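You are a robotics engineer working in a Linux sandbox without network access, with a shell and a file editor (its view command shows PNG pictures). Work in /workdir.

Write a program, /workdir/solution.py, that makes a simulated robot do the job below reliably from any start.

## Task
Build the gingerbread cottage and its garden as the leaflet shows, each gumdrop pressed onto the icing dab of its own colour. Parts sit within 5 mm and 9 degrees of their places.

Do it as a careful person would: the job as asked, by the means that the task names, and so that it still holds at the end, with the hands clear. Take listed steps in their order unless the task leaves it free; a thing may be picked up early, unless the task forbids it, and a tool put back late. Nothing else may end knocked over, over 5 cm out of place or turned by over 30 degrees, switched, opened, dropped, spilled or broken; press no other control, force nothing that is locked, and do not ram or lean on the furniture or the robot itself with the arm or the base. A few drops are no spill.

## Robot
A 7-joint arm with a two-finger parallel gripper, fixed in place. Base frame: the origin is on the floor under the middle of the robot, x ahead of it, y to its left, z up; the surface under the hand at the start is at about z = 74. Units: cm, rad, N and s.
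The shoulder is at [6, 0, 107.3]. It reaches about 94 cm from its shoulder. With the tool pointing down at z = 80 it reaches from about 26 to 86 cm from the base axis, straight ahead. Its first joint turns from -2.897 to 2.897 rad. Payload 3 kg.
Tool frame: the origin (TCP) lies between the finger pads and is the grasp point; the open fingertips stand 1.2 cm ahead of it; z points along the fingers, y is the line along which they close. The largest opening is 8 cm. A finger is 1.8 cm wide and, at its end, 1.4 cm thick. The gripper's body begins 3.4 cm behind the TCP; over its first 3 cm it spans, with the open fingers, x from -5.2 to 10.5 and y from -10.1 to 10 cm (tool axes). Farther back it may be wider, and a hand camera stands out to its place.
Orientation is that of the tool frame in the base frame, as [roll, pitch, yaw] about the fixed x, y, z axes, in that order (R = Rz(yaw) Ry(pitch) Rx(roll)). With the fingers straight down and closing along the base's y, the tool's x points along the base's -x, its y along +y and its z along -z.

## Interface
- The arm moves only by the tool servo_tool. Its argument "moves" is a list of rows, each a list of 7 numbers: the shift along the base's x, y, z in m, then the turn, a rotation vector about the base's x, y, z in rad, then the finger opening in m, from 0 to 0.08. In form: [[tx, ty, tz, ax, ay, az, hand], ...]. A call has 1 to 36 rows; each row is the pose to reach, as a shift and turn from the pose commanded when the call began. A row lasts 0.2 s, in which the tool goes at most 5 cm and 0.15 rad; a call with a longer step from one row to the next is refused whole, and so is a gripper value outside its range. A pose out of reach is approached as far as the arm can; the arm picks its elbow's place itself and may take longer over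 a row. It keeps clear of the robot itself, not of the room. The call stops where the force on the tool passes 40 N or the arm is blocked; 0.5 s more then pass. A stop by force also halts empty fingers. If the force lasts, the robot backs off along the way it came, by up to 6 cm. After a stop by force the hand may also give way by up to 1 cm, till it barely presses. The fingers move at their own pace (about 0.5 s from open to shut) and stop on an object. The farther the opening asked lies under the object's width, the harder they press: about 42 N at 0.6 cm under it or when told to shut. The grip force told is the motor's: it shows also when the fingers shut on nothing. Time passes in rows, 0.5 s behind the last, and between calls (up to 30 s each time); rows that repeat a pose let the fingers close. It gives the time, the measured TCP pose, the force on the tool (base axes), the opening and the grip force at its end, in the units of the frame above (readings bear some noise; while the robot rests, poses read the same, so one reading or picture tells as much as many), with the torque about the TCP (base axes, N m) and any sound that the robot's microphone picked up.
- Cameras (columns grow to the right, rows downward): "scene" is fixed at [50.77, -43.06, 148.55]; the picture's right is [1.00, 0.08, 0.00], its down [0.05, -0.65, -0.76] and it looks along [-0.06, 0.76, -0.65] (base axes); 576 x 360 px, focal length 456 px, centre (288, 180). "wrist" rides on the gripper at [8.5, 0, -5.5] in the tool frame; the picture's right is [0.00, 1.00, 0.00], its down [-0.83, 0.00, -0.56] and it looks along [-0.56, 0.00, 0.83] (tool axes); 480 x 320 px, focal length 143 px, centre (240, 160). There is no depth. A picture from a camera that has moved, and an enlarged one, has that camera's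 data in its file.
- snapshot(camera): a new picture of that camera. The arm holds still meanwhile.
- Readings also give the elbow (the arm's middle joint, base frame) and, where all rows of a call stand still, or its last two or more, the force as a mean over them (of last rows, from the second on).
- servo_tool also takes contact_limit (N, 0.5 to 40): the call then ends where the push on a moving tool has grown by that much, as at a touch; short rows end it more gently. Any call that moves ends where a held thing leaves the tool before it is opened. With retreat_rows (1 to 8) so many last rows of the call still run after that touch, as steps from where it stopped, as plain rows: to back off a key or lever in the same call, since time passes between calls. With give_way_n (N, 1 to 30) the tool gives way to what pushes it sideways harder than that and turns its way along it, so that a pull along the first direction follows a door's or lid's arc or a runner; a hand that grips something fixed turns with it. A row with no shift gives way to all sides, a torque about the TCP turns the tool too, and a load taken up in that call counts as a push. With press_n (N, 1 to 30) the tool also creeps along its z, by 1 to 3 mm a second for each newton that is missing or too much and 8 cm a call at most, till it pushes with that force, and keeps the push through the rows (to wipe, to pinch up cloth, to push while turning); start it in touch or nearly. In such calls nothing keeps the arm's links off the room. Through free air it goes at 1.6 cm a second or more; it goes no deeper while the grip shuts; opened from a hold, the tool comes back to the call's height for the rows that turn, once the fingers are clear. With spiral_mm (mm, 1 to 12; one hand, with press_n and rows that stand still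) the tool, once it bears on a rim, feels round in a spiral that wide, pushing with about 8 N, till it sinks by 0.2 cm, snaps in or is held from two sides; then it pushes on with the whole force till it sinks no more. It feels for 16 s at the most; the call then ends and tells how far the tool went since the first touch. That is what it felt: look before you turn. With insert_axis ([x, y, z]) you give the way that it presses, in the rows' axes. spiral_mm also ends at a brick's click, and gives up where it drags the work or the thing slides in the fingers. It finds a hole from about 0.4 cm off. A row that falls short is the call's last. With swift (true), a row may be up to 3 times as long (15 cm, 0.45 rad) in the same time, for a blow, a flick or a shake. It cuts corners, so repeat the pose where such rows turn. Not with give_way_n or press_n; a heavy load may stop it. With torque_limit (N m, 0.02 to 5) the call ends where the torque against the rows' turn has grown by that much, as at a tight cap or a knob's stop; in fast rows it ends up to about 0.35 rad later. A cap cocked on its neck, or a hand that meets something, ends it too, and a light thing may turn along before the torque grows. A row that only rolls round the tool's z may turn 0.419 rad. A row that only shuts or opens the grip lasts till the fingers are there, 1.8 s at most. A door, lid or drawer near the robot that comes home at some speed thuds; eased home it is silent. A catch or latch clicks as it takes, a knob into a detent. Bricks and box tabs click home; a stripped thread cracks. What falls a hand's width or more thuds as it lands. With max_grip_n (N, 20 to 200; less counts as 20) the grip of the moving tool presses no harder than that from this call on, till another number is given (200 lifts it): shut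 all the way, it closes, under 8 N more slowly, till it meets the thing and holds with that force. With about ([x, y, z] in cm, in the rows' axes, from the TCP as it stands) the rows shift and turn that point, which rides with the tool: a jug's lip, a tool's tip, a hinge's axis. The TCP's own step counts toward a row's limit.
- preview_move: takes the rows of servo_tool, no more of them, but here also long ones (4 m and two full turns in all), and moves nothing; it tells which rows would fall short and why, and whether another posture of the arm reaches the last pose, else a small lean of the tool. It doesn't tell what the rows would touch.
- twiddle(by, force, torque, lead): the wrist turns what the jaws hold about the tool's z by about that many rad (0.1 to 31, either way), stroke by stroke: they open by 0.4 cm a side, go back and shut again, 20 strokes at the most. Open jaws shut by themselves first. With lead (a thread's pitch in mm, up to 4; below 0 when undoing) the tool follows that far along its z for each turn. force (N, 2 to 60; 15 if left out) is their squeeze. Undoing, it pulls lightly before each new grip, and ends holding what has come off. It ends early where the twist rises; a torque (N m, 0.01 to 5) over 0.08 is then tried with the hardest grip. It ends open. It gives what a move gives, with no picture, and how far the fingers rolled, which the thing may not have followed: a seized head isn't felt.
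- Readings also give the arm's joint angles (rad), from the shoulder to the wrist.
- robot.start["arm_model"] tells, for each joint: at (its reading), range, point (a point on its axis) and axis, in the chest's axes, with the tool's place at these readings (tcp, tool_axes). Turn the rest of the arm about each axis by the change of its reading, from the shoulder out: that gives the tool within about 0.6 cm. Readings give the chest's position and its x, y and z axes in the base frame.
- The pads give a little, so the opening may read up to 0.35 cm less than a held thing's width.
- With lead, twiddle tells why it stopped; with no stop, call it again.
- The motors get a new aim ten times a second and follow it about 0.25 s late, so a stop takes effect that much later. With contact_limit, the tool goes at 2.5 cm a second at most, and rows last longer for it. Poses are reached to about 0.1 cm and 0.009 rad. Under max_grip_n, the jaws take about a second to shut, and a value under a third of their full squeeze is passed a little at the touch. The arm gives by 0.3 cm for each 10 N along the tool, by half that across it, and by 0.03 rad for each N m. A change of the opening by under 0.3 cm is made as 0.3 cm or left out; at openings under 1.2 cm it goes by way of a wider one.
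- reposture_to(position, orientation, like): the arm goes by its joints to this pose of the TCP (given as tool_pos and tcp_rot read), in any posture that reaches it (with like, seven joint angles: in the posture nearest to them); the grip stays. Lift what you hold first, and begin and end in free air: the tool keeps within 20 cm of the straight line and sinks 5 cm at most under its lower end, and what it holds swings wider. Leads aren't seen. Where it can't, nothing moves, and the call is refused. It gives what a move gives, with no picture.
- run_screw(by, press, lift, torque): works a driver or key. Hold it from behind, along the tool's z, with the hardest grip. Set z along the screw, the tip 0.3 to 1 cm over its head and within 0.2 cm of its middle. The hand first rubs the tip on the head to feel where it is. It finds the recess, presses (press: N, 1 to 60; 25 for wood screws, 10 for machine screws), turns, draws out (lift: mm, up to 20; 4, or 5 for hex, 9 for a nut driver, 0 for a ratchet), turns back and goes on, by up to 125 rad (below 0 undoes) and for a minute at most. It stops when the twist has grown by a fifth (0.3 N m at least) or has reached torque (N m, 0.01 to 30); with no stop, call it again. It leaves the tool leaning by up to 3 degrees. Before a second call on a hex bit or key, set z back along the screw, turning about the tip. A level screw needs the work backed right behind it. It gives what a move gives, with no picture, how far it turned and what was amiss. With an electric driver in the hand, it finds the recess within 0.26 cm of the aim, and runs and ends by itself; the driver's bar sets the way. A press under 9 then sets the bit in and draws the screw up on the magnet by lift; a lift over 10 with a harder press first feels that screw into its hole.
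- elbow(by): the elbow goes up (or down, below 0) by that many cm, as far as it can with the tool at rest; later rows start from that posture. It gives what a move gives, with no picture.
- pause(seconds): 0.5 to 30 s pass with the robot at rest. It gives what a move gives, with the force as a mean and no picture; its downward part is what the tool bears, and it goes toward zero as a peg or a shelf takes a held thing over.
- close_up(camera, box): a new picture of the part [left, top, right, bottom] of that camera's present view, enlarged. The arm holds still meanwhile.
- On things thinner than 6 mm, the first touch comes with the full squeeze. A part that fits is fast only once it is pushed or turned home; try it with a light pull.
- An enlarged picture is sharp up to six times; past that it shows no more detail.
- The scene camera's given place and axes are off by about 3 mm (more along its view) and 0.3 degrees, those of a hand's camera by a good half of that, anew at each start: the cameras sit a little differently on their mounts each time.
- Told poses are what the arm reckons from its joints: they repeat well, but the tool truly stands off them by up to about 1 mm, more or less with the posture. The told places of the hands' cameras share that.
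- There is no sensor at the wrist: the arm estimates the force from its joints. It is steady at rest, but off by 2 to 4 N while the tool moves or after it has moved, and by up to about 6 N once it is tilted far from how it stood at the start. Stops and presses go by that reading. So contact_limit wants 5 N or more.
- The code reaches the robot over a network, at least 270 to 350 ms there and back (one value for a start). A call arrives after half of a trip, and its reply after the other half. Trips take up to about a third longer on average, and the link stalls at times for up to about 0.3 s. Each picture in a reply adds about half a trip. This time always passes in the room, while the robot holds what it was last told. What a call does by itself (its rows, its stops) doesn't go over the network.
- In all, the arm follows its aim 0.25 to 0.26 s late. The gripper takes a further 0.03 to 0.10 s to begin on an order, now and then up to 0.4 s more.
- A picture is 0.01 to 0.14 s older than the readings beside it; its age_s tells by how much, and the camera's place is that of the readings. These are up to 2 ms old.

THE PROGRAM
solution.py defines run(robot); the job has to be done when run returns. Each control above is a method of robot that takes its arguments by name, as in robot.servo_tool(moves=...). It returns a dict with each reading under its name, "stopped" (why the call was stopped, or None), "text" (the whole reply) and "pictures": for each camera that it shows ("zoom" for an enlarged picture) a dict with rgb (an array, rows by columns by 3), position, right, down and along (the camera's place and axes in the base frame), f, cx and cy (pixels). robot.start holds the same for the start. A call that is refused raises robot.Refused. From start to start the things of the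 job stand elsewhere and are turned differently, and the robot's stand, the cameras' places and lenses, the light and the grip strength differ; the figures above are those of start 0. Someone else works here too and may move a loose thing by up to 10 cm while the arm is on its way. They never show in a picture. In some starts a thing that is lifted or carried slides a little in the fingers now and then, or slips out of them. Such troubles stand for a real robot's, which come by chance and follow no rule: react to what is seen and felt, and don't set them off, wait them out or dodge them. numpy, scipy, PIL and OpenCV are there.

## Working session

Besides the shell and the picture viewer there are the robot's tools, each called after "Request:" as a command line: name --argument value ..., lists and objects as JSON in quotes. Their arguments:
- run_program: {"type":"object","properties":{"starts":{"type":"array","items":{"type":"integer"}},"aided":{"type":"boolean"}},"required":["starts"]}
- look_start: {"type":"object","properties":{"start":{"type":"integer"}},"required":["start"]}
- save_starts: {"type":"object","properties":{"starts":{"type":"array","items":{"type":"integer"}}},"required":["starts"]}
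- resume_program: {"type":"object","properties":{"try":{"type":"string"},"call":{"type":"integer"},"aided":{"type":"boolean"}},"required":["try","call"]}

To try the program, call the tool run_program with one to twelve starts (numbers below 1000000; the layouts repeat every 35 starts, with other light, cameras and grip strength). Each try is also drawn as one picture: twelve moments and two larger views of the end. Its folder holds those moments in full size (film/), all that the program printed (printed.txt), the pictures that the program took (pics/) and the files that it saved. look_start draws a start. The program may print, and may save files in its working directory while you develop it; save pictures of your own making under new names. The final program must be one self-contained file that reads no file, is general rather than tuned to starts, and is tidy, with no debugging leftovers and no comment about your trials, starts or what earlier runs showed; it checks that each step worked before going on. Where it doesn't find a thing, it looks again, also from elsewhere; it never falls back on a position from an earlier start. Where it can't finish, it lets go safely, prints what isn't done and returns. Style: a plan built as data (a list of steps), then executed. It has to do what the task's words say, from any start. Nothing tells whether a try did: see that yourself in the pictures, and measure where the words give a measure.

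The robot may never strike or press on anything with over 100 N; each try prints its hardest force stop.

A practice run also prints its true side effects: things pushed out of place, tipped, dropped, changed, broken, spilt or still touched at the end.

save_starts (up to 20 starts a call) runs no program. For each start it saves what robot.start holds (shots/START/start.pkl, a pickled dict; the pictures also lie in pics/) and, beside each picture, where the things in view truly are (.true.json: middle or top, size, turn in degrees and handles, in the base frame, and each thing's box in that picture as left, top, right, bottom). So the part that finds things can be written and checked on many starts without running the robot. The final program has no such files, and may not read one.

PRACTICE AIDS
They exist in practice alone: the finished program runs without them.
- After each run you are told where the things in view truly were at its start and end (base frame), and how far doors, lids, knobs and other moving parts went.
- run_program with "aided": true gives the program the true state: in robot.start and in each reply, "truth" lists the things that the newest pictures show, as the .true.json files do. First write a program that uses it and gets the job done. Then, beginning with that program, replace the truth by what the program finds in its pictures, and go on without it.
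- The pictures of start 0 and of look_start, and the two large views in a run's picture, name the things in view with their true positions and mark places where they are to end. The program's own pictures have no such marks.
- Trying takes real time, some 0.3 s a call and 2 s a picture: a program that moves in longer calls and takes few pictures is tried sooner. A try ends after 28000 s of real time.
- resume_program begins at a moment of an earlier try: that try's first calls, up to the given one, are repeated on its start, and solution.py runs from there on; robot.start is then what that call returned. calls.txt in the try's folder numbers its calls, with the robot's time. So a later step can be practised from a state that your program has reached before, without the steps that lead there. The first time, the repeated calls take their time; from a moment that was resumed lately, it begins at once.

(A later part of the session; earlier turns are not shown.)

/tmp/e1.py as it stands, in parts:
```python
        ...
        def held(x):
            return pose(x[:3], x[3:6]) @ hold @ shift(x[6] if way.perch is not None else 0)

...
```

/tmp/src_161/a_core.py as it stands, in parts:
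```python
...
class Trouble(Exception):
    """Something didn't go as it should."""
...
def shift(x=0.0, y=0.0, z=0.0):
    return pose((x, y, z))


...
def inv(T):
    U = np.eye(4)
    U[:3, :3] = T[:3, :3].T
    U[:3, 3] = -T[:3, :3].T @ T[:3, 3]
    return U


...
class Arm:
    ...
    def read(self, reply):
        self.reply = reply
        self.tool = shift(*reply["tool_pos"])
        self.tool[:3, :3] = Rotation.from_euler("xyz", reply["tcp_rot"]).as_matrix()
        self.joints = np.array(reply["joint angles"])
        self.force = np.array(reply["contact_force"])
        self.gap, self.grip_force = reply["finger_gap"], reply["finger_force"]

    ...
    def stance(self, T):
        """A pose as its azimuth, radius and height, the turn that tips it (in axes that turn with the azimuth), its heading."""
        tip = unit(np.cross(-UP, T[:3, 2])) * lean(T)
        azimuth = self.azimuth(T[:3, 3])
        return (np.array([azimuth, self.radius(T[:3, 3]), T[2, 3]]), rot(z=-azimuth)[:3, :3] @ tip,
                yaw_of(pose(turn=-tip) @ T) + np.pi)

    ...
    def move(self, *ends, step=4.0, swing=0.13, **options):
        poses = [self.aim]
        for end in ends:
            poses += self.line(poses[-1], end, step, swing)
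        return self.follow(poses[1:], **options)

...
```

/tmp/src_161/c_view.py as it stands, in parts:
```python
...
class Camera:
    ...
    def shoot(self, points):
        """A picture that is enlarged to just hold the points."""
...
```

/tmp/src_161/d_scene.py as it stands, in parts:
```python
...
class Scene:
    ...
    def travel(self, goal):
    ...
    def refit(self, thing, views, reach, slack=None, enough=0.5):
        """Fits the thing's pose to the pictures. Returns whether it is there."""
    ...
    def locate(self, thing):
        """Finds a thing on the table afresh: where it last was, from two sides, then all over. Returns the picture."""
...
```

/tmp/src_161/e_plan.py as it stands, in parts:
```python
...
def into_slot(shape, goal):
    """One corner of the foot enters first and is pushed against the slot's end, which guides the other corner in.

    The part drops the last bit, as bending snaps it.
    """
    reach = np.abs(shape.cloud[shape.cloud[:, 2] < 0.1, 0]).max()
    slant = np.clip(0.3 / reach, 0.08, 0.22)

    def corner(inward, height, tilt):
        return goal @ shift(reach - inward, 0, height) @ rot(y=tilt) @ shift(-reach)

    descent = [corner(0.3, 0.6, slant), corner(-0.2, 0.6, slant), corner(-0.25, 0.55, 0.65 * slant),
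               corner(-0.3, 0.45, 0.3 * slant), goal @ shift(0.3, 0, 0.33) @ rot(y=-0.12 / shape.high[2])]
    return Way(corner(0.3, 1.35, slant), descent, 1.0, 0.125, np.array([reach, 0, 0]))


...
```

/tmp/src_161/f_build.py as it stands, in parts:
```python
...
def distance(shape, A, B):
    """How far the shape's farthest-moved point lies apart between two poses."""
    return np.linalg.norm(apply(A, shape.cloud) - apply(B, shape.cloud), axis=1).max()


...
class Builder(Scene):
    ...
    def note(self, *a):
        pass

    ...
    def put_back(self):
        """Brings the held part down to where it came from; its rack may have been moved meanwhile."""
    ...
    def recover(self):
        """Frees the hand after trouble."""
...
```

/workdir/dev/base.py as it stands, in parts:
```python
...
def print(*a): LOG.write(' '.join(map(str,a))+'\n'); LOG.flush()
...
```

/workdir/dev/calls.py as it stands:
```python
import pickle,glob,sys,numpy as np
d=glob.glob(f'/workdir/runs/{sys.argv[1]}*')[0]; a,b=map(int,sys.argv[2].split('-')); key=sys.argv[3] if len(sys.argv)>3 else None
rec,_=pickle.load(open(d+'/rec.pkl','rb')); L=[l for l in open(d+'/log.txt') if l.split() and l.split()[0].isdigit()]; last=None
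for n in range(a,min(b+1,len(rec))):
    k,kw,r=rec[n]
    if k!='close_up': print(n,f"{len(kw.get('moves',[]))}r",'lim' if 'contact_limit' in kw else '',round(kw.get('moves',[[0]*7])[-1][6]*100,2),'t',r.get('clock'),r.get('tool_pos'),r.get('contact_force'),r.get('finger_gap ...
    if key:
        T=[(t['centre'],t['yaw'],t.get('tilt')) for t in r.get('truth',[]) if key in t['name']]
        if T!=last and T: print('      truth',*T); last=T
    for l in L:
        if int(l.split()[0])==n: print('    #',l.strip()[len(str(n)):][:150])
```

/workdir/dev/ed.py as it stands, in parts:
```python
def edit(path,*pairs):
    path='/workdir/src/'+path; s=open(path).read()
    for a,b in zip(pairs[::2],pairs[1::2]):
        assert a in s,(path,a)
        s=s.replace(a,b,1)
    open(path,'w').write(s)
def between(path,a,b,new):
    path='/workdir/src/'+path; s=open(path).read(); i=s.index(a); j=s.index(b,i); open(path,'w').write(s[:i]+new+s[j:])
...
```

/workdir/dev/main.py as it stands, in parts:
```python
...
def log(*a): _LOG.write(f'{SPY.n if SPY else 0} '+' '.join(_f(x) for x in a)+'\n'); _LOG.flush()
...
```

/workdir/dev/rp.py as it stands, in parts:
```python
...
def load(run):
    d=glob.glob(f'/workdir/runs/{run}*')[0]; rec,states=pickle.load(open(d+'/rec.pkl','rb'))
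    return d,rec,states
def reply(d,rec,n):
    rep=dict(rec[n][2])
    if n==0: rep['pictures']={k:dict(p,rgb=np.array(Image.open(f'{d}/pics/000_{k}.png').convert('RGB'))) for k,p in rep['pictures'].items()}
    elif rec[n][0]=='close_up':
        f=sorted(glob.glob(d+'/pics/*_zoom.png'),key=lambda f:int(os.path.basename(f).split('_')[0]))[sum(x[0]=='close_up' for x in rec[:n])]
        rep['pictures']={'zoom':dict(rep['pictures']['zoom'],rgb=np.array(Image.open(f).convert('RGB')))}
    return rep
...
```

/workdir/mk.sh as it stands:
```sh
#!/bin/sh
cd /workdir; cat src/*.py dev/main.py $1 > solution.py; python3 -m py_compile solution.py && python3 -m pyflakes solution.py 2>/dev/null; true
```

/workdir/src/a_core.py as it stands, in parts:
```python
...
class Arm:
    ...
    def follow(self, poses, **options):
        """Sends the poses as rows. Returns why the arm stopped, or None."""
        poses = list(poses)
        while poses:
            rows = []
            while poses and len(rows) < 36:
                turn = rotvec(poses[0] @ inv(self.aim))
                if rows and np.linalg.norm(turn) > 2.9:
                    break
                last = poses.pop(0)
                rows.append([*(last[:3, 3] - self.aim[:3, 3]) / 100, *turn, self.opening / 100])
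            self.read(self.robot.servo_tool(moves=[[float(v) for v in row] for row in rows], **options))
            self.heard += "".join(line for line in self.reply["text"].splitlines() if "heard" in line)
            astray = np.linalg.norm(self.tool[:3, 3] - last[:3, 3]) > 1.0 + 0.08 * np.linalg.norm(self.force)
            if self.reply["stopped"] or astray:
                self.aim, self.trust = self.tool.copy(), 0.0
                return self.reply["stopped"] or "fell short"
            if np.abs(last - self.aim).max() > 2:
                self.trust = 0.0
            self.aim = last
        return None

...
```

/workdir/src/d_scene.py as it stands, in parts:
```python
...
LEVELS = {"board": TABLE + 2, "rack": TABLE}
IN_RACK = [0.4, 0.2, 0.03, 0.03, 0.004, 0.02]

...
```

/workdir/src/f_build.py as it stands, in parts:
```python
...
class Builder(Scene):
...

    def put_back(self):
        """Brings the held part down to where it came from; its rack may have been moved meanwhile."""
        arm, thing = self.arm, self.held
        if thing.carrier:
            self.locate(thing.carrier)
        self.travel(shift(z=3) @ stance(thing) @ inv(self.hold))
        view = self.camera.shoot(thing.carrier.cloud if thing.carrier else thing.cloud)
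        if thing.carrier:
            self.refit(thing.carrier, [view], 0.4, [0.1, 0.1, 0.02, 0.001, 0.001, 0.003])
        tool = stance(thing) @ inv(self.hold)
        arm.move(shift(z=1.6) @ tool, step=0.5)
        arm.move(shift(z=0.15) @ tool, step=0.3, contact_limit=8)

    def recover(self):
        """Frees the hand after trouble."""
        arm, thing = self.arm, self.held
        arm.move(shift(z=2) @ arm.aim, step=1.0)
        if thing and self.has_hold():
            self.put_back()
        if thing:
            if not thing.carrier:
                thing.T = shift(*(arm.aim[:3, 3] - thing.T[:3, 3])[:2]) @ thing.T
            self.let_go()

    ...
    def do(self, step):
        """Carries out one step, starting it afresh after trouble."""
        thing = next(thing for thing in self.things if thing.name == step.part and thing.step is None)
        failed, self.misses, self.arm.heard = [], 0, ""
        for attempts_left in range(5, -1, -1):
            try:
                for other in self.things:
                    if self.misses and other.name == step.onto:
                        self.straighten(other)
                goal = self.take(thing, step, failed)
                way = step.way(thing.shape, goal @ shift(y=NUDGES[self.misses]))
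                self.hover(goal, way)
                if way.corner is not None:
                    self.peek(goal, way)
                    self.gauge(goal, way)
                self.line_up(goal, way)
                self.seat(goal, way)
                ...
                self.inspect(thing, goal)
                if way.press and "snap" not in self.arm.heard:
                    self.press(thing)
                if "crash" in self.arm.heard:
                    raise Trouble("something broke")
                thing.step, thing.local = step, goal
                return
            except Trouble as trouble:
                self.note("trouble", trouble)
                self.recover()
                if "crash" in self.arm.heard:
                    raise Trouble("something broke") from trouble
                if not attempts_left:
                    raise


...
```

```bash
cd /workdir && python3 dev/calls.py 161_start182 276-313 tree | cut -c1-170; python3 - <<'EOF'
import pickle
rec,_=pickle.load(open('/workdir/runs/161_start182/rec.pkl','rb'))
for n in (282,292,302,312): print(n,rec[n][1],rec[n][2]['clock']-rec[n-1][2]['clock'])
print(rec[312][2]['text'][:900])
EOF
```

```text
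276 1r  0.0 t 377.7 [71.93, 24.74, 83.8] [2.4, -1.8, -0.9] 0.0 33.6
      truth ([77.1, 19.7, 78.8], 41.0, 0) ([74.8, 22.4, 79.1], 41.0, 0)
277 1r  1.5 t 378.9 [71.94, 24.74, 83.8] [2.4, -1.8, -0.9] 1.51 0.1
278 8r  1.5 t 381.3 [77.08, 19.61, 85.86] [2.5, -1.7, 1.0] 1.51 0.1
    #  refit forked tree 0.961 [-0.037 0.107 0.007] [0.006 -0.0 -0.02]
280 2r  1.5 t 382.9 [77.11, 19.74, 84.31] [0.1, -2.0, 0.8] 1.51 0.0
281 5r lim 1.5 t 384.7 [77.14, 19.67, 82.3] [2.3, -2.0, 2.2] 1.51 0.0
282 1r  0.49 t 385.7 [77.14, 19.67, 82.27] [2.1, -2.0, 1.5] 0.59 9.1
      truth ([77.1, 19.7, 78.8], 39.0, 0) ([74.8, 22.4, 79.1], 41.0, 0)
    #  gripped 0.59 9.1
    #  off [0.019 -0.094 -0.006] [-0.002 0.0 -0.005]
284 1r  1.5 t 387.3 [77.14, 19.67, 82.27] [2.1, -2.0, 1.5] 1.51 0.0
      truth ([77.2, 19.7, 78.8], 39.0, 0) ([74.8, 22.4, 79.1], 41.0, 0)
285 4r  1.5 t 388.9 [77.11, 19.65, 86.26] [2.2, -1.5, 1.0] 1.51 0.1
286 1r  0.0 t 389.9 [77.13, 19.66, 86.27] [2.1, -1.5, 1.0] 0.0 33.1
287 1r  1.5 t 391.1 [77.13, 19.66, 86.28] [2.2, -1.6, 0.9] 1.51 0.1
288 5r  1.5 t 392.9 [77.22, 19.62, 85.87] [1.2, -1.1, 0.9] 1.51 0.0
    #  refit forked tree 0.951 [0.01 -0.037 -0.0] [-0.002 -0.0 -0.019]
290 2r  1.5 t 394.5 [77.21, 19.71, 84.29] [1.6, -2.0, -1.1] 1.51 0.2
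291 5r lim 1.5 t 396.3 [77.19, 19.69, 82.28] [1.8, -1.6, -0.3] 1.51 0.0
292 1r  0.49 t 397.5 [77.19, 19.7, 82.28] [1.8, -1.5, -0.4] 0.59 8.3
    #  gripped 0.59 8.3
    #  off [-0.047 -0.041 -0.004] [-0.003 -0.0 0.005]
294 1r  1.5 t 399.1 [77.19, 19.7, 82.28] [1.8, -1.5, -0.4] 1.51 0.0
295 4r  1.5 t 400.7 [77.2, 19.69, 86.24] [0.4, -1.8, 0.6] 1.51 0.0
      truth ([77.1, 19.7, 78.8], 39.0, 0) ([74.8, 22.4, 79.1], 41.0, 0)
296 1r  0.0 t 401.7 [77.19, 19.67, 86.26] [0.7, -1.9, 1.1] 0.0 33.3
297 1r  1.5 t 402.9 [77.19, 19.67, 86.26] [0.7, -1.9, 1.1] 1.51 0.0
298 5r  1.5 t 404.7 [77.21, 19.67, 85.81] [2.7, -2.9, 0.7] 1.51 0.0
    #  refit forked tree 0.919 [-0.004 -0.062 0.004] [-0.002 -0.0 0.004]
300 2r  1.5 t 406.3 [77.17, 19.65, 84.32] [3.1, -0.9, 0.2] 1.51 0.1
301 5r lim 1.5 t 408.1 [77.11, 19.65, 82.29] [2.8, -1.9, 0.6] 1.51 0.0
302 1r  0.49 t 409.1 [77.1, 19.68, 82.3] [2.4, -1.8, -0.6] 0.59 9.0
      truth ([77.2, 19.7, 78.8], 39.0, 0) ([74.8, 22.4, 79.1], 41.0, 0)
    #  gripped 0.59 9.0
    #  off [0.017 0.051 0.011] [0.005 -0.001 -0.006]
304 1r  1.5 t 410.7 [77.1, 19.67, 82.3] [2.5, -2.0, -0.6] 1.51 0.0
      truth ([77.2, 19.7, 78.8], 39.0, 1) ([74.8, 22.4, 79.1], 41.0, 0)
305 4r  1.5 t 412.3 [77.07, 19.67, 86.25] [4.0, -2.4, 0.8] 1.51 0.0
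      truth ([77.2, 19.7, 78.8], 39.0, 0) ([74.8, 22.4, 79.1], 41.0, 0)
306 1r  0.0 t 413.7 [77.08, 19.68, 86.27] [4.0, -2.5, 0.7] 0.0 33.5
307 1r  1.5 t 414.9 [77.08, 19.68, 86.27] [4.0, -2.4, 0.9] 1.51 0.0
308 5r  1.5 t 416.7 [77.17, 19.66, 85.88] [1.4, -1.4, 1.5] 1.51 0.0
    #  refit forked tree 0.953 [0.014 0.123 0.006] [0.009 -0.0 -0.019]
310 2r  1.5 t 418.3 [77.16, 19.66, 84.26] [3.4, -1.4, 0.7] 1.51 0.0
311 5r lim 1.5 t 420.1 [77.25, 19.57, 82.28] [3.5, -0.7, 1.1] 1.51 0.1
312 1r  0.49 t 421.6 [77.23, 19.59, 82.23] [3.6, -0.4, 1.2] 0.68 21.6
      truth ([-208.1, -2231.0, -5996.0], 38.0, 1) ([74.9, 22.4, 79.1], 41.0, 0)
    #  SOUND heard: crash
    #  gripped 0.68 21.6
313 1r  1.5 t 422.8 [77.23, 19.58, 82.24] [3.4, -0.4, 1.2] 1.46 0.0
282 {'moves': [[0.0, 0.0, 0.0, 0.0, 0.0, 0.0, 0.0049]]} 1.0
292 {'moves': [[0.0, 0.0, 0.0, 0.0, 0.0, 0.0, 0.0049]]} 1.1999999999999886
302 {'moves': [[0.0, 0.0, 0.0, 0.0, 0.0, 0.0, 0.0049]]} 1.0
312 {'moves': [[0.0, 0.0, 0.0, 0.0, 0.0, 0.0, 0.0049]]} 1.5
clock: 421.6
tool_pos: [77.23, 19.59, 82.23]
tcp_rot: [-3.136, 0.297, -2.476]
contact_force: [3.6, -0.4, 1.2]
mean force: [3.51, -0.46, 1.2]
ft_torque: [0.03, 0.31, 0.1]
finger_gap: 0.68
finger_force: 21.6
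joint angles: [0.182, 0.805, 0.091, 1.625, 0.12, 0.443, -0.531]
elbow: [33.89, 5.9, 123.29]
joints allow a turn about the tool's z of: [3.142, -3.665]
chest position: [0.0, -0.01, 107.29]
chest axes: [[1.0, 0.0, 0.0], [0.0, 1.0, 0.0], [0.0, 0.0, 1.0]]
heard: crash
```

```bash
cd /workdir && python3 - <<'EOF'
import glob,re
for d in sorted(sum((glob.glob(f'runs/{r}*') for r in ('068','077','083','103','114','137')),[])):
    L=open(d+'/log.txt').read().split('\n'); cur=None; o=''
    for l in L:
        if '=== STEP' in l: cur=l.split('STEP')[1].split('clock')[0].strip()
        if cur!='door': continue
        w=l.split()
        if ' choose ' in l: o+=f' | c{w[3]} z{w[6][:-1]} t{w[7]} {w[8][:2]}'
        if ' site ' in l: o+=' S' if float(w[-1])>.5 else ' -'; o+=f'{float(w[2][1:]):.2f}' if float(w[-1])>.5 else ''
        if ' stage ' in l: o+=f' {"STOP" if w[2]!="None" else ""}[{w[3]}]'
        if ' trouble ' in l: o+=' X'
    if o: print(d[5:],o[:170])
EOF
```

```text
068_start128  | c1.95 z5.537 t0.296 -0 S0.02 S0.10 - - [-0.017]
068_start129  | c1.525 z5.498 t-0.565 0. S0.04 S0.01 S0.02 [-0.06]
068_start130  | c1.949 z5.537 t0.296 -0 S0.01 S-0.01 - - [-0.035]
068_start131  | c1.525 z5.498 t-0.565 0. S0.02 S0.02 S0.02 [-0.036]
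068_start137  | c3.121 z5.55 t-0.0 -1 S0.05 S-0.03 - - [-0.042]
068_start138  | c1.949 z5.537 t0.296 -0 - S0.08 - - [0.017]
068_start139  | c1.95 z5.537 t0.296 -0 S0.05 S0.01 - - [0.071]
077_start141  | c2.091 z5.547 t0.149 -0 S0.01 S-0.03 - - [-0.021]
077_start142  | c1.526 z5.498 t-0.565 0. S0.02 S0.02 S0.03 [-0.024]
077_start143  | c1.526 z5.498 t-0.565 0. S0.01 S-0.03 S0.00 [0.487] X | c3.38 z5.498 t-0.565 0. S0.01 S-0.04 S0.03 [-0.029]
077_start144  | c2.092 z5.547 t0.149 -0 S0.01 S-0.03 - - [0.007]
077_start145  | c1.949 z5.537 t0.296 -0 S-0.00 S-0.03 - - [0.0]
077_start147  | c1.95 z5.537 t0.296 -0 S0.03 S0.03 - - [0.064]
077_start148  | c2.091 z5.547 t0.149 -0 S0.04 S-0.06 - - [0.003]
083_start149  | c2.657 z5.547 t0.149 -0 S0.03 S0.02 - - [-0.065]
083_start151  | c2.515 z5.537 t0.296 -0 S0.00 S0.01 - - [-0.006]
083_start158  | c3.685 z5.55 t-0.0 -1 X
103_start168  | c2.026 z4.92 t0.682 -0 - - - [-0.029]
103_start169  | c2.514 z5.537 t0.296 -0 - S-0.05 - - [0.047]
103_start170  | c2.515 z5.537 t0.296 -0 - S0.11 - - [-0.015]
103_start171  | c2.656 z5.547 t0.149 -0 S0.02 S0.01 - - [0.011]
103_start172  | c3.685 z5.55 t-0.0 -1 S0.02 S0.03 - - [-0.073]
103_start173  | c2.514 z5.537 t0.296 -0 - S0.07 - - STOP[0.231] [0.003]
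103_start174  | c2.025 z4.92 t0.682 -0 - - - [-0.039]
103_start175  | c2.657 z5.547 t0.149 -0 S0.01 S0.10 - - STOP[0.3] STOP[0.411] X | c3.661 z5.547 t0.149 -0 S0.01 S0.10 - - [-0.01]
103_start176  | c2.656 z5.547 t0.149 -0 S0.01 S0.01 - - [0.028]
103_start177  | c2.09 z5.498 t-0.565 0. S0.00 S-0.04 S0.02 [0.019]
114_start178  | c2.026 z4.92 t0.682 -0 - - - [-0.046]
114_start179  | c2.657 z5.547 t0.149 -0 S0.01 S-0.02 - - [0.034]
114_start180  | c2.515 z5.537 t0.296 -0 - S0.01 - - [0.004]
114_start183  | c2.655 z5.547 t0.149 -0 S0.01 S0.04 - - [-0.029]
114_start186  | c2.515 z5.537 t0.296 -0 - S-0.05 - - [-0.118]
114_start188  | c2.658 z5.547 t0.149 -0 S0.04 S0.04 - - [-0.022]
114_start189  | c2.514 z5.537 t0.296 -0 - S0.07 - - [0.036]
137_start161  | c2.515 z5.537 t0.296 -0 - S-0.01 - - STOP[0.365] X | c3.66 z5.537 t0.296 -0 S-0.00 S0.01 - - [-0.004]
137_start164  | c2.09 z5.498 t-0.565 0. S0.02 X X X X X X
137_start166  | c2.026 z4.92 t0.682 -0 - - - [-0.053]
137_start179  | c2.657 z5.547 t0.149 -0 S0.01 S-0.02 - - [0.032]
137_start181  | c2.658 z5.547 t0.149 -0 S0.02 S-0.04 - - [-0.022]
137_start182  | c2.514 z5.537 t0.296 -0 - S0.03 - - [-0.031]
137_start184  | c2.657 z5.547 t0.149 -0 S0.01 S-0.03 - - [0.318] X | c3.94 z5.547 t0.149 -0 S0.01 S-0.03 - - [0.049]
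137_start185  | c2.026 z4.92 t0.682 -0 - - - [-0.018]
137_start187  | c2.256 z4.97 t0.435 -0 - S-0.01 - - [-0.041]
137_start190  | c2.044 z5.248 t0.565 -0 - - - [-0.054]
```

```bash
cd /workdir && grep -n -A14 "STEP window" runs/114_start184/log.txt | cut -c1-150; python3 dev/calls.py 114_start184 88-98 gable | cut -c1-150; cat dev/mkres.py; cat dev/ed.py
```

```text
53:79 === STEP window gable clock 172.8
54-81 spot big rack 0.775 [0.0 0.0 0.001]
55-81 refit big rack 0.882 [-0.002 0.0 -0.001] [-0.0 -0.0 0.005]
56-81 choose window gable 0.0 [0.0 -0.0 9.0] -0.0 1.0
57-85 refit window gable 1.0 [-0.003 -0.06 0.009] [0.001 0.001 -0.002]
58-89 gripped 0.61 4.8
59-90 off [-0.031 -0.054 0.003] [-0.001 0.004 -0.001]
60-92 STOP stopped in row 4: the held thing left the tool; the commanded pose is now the measured one [0.8, 0.4, 1.4]
61-92 trouble the arm was stopped on its way (stopped in row 4: the held thing left the tool; the commanded pose is now the measured one)
62-97 spot big rack 0.345 [0.0 0.25 0.001]
63-99 spot big rack 0.442 [0.0 0.0 0.001]
64-99 refit big rack 0.774 [-0.03 -0.015 -0.001] [0.0 0.0 0.005]
65-101 refit big rack 0.679 [0.028 -0.013 0.002] [-0.0 -0.0 -0.001]
66-103 refit big rack 0.819 [0.009 0.004 -0.008] [0.001 0.0 0.003]
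67-103 trouble the window gable isn't where it should be
88 1r  1.0 t 190.1 [35.11, 66.44, 83.78] [1.0, -0.2, 0.5] 0.99 0.1
      truth ([34.4, 70.2, 79.7], 12.0, 0) ([35.2, 66.5, 79.7], 12.0, 0)
89 1r  0.43 t 191.2 [35.11, 66.44, 83.76] [0.7, -0.1, 0.4] 0.61 4.8
      truth ([34.4, 70.2, 79.7], 12.0, 0) ([35.2, 66.4, 79.7], 12.0, 0)
    #  gripped 0.61 4.8
    #  off [-0.031 -0.054 0.003] [-0.001 0.004 -0.001]
91 4r  0.43 t 193.3 [35.13, 66.44, 87.28] [0.6, -0.3, 0.1] 0.61 4.3
      truth ([34.4, 70.2, 79.7], 12.0, 0) ([35.2, 66.4, 83.2], 12.0, 0)
92 28r  0.43 t 194.8 [35.08, 66.45, 93.17] [0.8, 0.4, 1.4] 0.41 0.1
      truth ([34.4, 70.2, 79.7], 12.0, 0) ([36.2, 61.6, 76.3], 12.0, 90)
    #  STOP stopped in row 4: the held thing left the tool; the commanded pose is now the measured one [0.8, 0.4, 1.4]
    #  trouble the arm was stopped on its way (stopped in row 4: the held thing left the tool; the commanded pose is now the measured one)
93 2r  0.43 t 196.1 [35.09, 66.46, 95.19] [1.3, -1.5, -1.9] 0.41 0.0
94 1r  1.5 t 197.3 [35.08, 66.46, 95.17] [1.4, -1.4, -1.9] 1.51 0.0
95 4r  1.5 t 198.9 [35.09, 66.45, 99.19] [0.9, -1.0, -0.1] 1.51 0.1
96 14r  1.5 t 202.5 [29.52, 67.47, 96.19] [1.8, 0.3, 0.9] 1.51 0.1
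    #  spot big rack 0.345 [0.0 0.25 0.001]
98 25r  1.5 t 209.1 [32.8, 58.72, 96.13] [1.9, 0.1, -0.5] 1.51 0.0
"""mkres.py RUN N [STEPS]: solution.py that resumes the plan at the step that began at call N"""
import sys,pickle,base64,glob,os
d=glob.glob(f'/workdir/runs/{sys.argv[1]}*')[0]; n=int(sys.argv[2]); steps=int(sys.argv[3]) if len(sys.argv)>3 else 99
rec,states=pickle.load(open(d+'/rec.pkl','rb'))
assert n in states,sorted(states)
last=[x for x in rec[:n+1] if x[0]!='close_up' and 'joint angles' in x[2]][-1][2]
last={k:v for k,v in last.items() if k not in('truth','pictures')}
start={k:v for k,v in rec[0][2].items() if k!='truth'}
blob=base64.b64encode(pickle.dumps((start,last,states[n]))).decode()
open('/tmp/x_resume.py','w').write(f'''
def _run(robot):
    import base64
    start,last,state=pickle.loads(base64.b64decode("{blob}"))
    start['pictures']['wrist']['rgb']=np.zeros((320,480,3),np.uint8)
    robot.start=start; robot.rec[0]=('start',{{}},robot.slim(start))
    b=Builder(robot)
    idx,things,b.camera.white,b.camera.amend,aim,b.arm.opening=state
    for t,(nm_,c,l) in zip(b.things,things):
        t.carrier=None if c is None else b.things[c]; t.local=l; t.step=next((s for s in PLAN if s.part==t.name and np.linalg.norm((s.goal-l)[:3,3])<1),None) if t.carrier is b.board else None
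    b.arm.read(last); b.arm.aim=aim
    try:
        for step in PLAN[idx:idx+{steps}]: b.do(step)
    except Trouble as t: print('Stopped',t)
    b.withdraw()
''')
os.system('/workdir/mk.sh /tmp/x_resume.py')
print(open(d+'/calls.txt').read().split('\n')[n-2:n+2])

def edit(path,*pairs):
    path='/workdir/src/'+path; s=open(path).read()
    for a,b in zip(pairs[::2],pairs[1::2]):
        assert a in s,(path,a)
        s=s.replace(a,b,1)
    open(path,'w').write(s)
def between(path,a,b,new):
    path='/workdir/src/'+path; s=open(path).read(); i=s.index(a); j=s.index(b,i); open(path,'w').write(s[:i]+new+s[j:])
A,B,C,D,E,F='a_core.py b_shapes.py c_view.py d_scene.py e_plan.py f_build.py'.split()
```

```bash
cd /workdir && python3 - <<'EOF'
import sys; sys.path.insert(0,'dev')
from ed import *
edit(E,'descent, 1.0, 0.125, np','descent, 1.0, 0.2, np')
edit(D,'IN_RACK = [0.4, 0.2, 0.03, 0.03, 0.004, 0.02]','IN_RACK = [0.4, 0.2, 0.03, 0.03, 0.004, 0.008]')
edit(A,'''                self.aim, self.trust = self.tool.copy(), 0.0
                return self.reply["stopped"] or "fell short"''','''                self.aim, self.trust = self.tool.copy(), 0.0
                if "left the tool" in str(self.reply["stopped"]):
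                    raise Trouble("something has slipped out of the fingers")
                return self.reply["stopped"] or "fell short"''')
between(F,'    def put_back(self):','    def recover(self):','''    def put_back(self):
        """Brings the held part down to where it came from; its rack may have been moved meanwhile."""
        thing, rack = self.held, self.held.carrier
        before = rack and rack.T
        if rack:
            self.locate(rack)
        self.travel(shift(z=3) @ stance(thing) @ inv(self.hold))
        view = self.camera.shoot((rack or thing).cloud)
        if rack:
            self.refit(rack, [view], 0.4, [0.1, 0.1, 0.02, 0.001, 0.001, 0.003])
            if distance(rack.shape, before, rack.T) < 0.5:
                rack.T = before
        tool = stance(thing) @ inv(self.hold)
        self.arm.move(shift(z=2) @ tool, shift(z=0.45 if thing.on_edge else 0.15) @ tool, step=0.25, contact_limit=8)

''')
edit(F,'''            try:
                for other in self.things:
                    if self.misses''','''            try:
                if attempts_left < 5:
                    self.recover()
                for other in self.things:
                    if self.misses''','''                self.note("trouble", trouble)
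                self.recover()
''','''                self.note("trouble", trouble)
''')
EOF
./mk.sh
```

```text
(no output)
```

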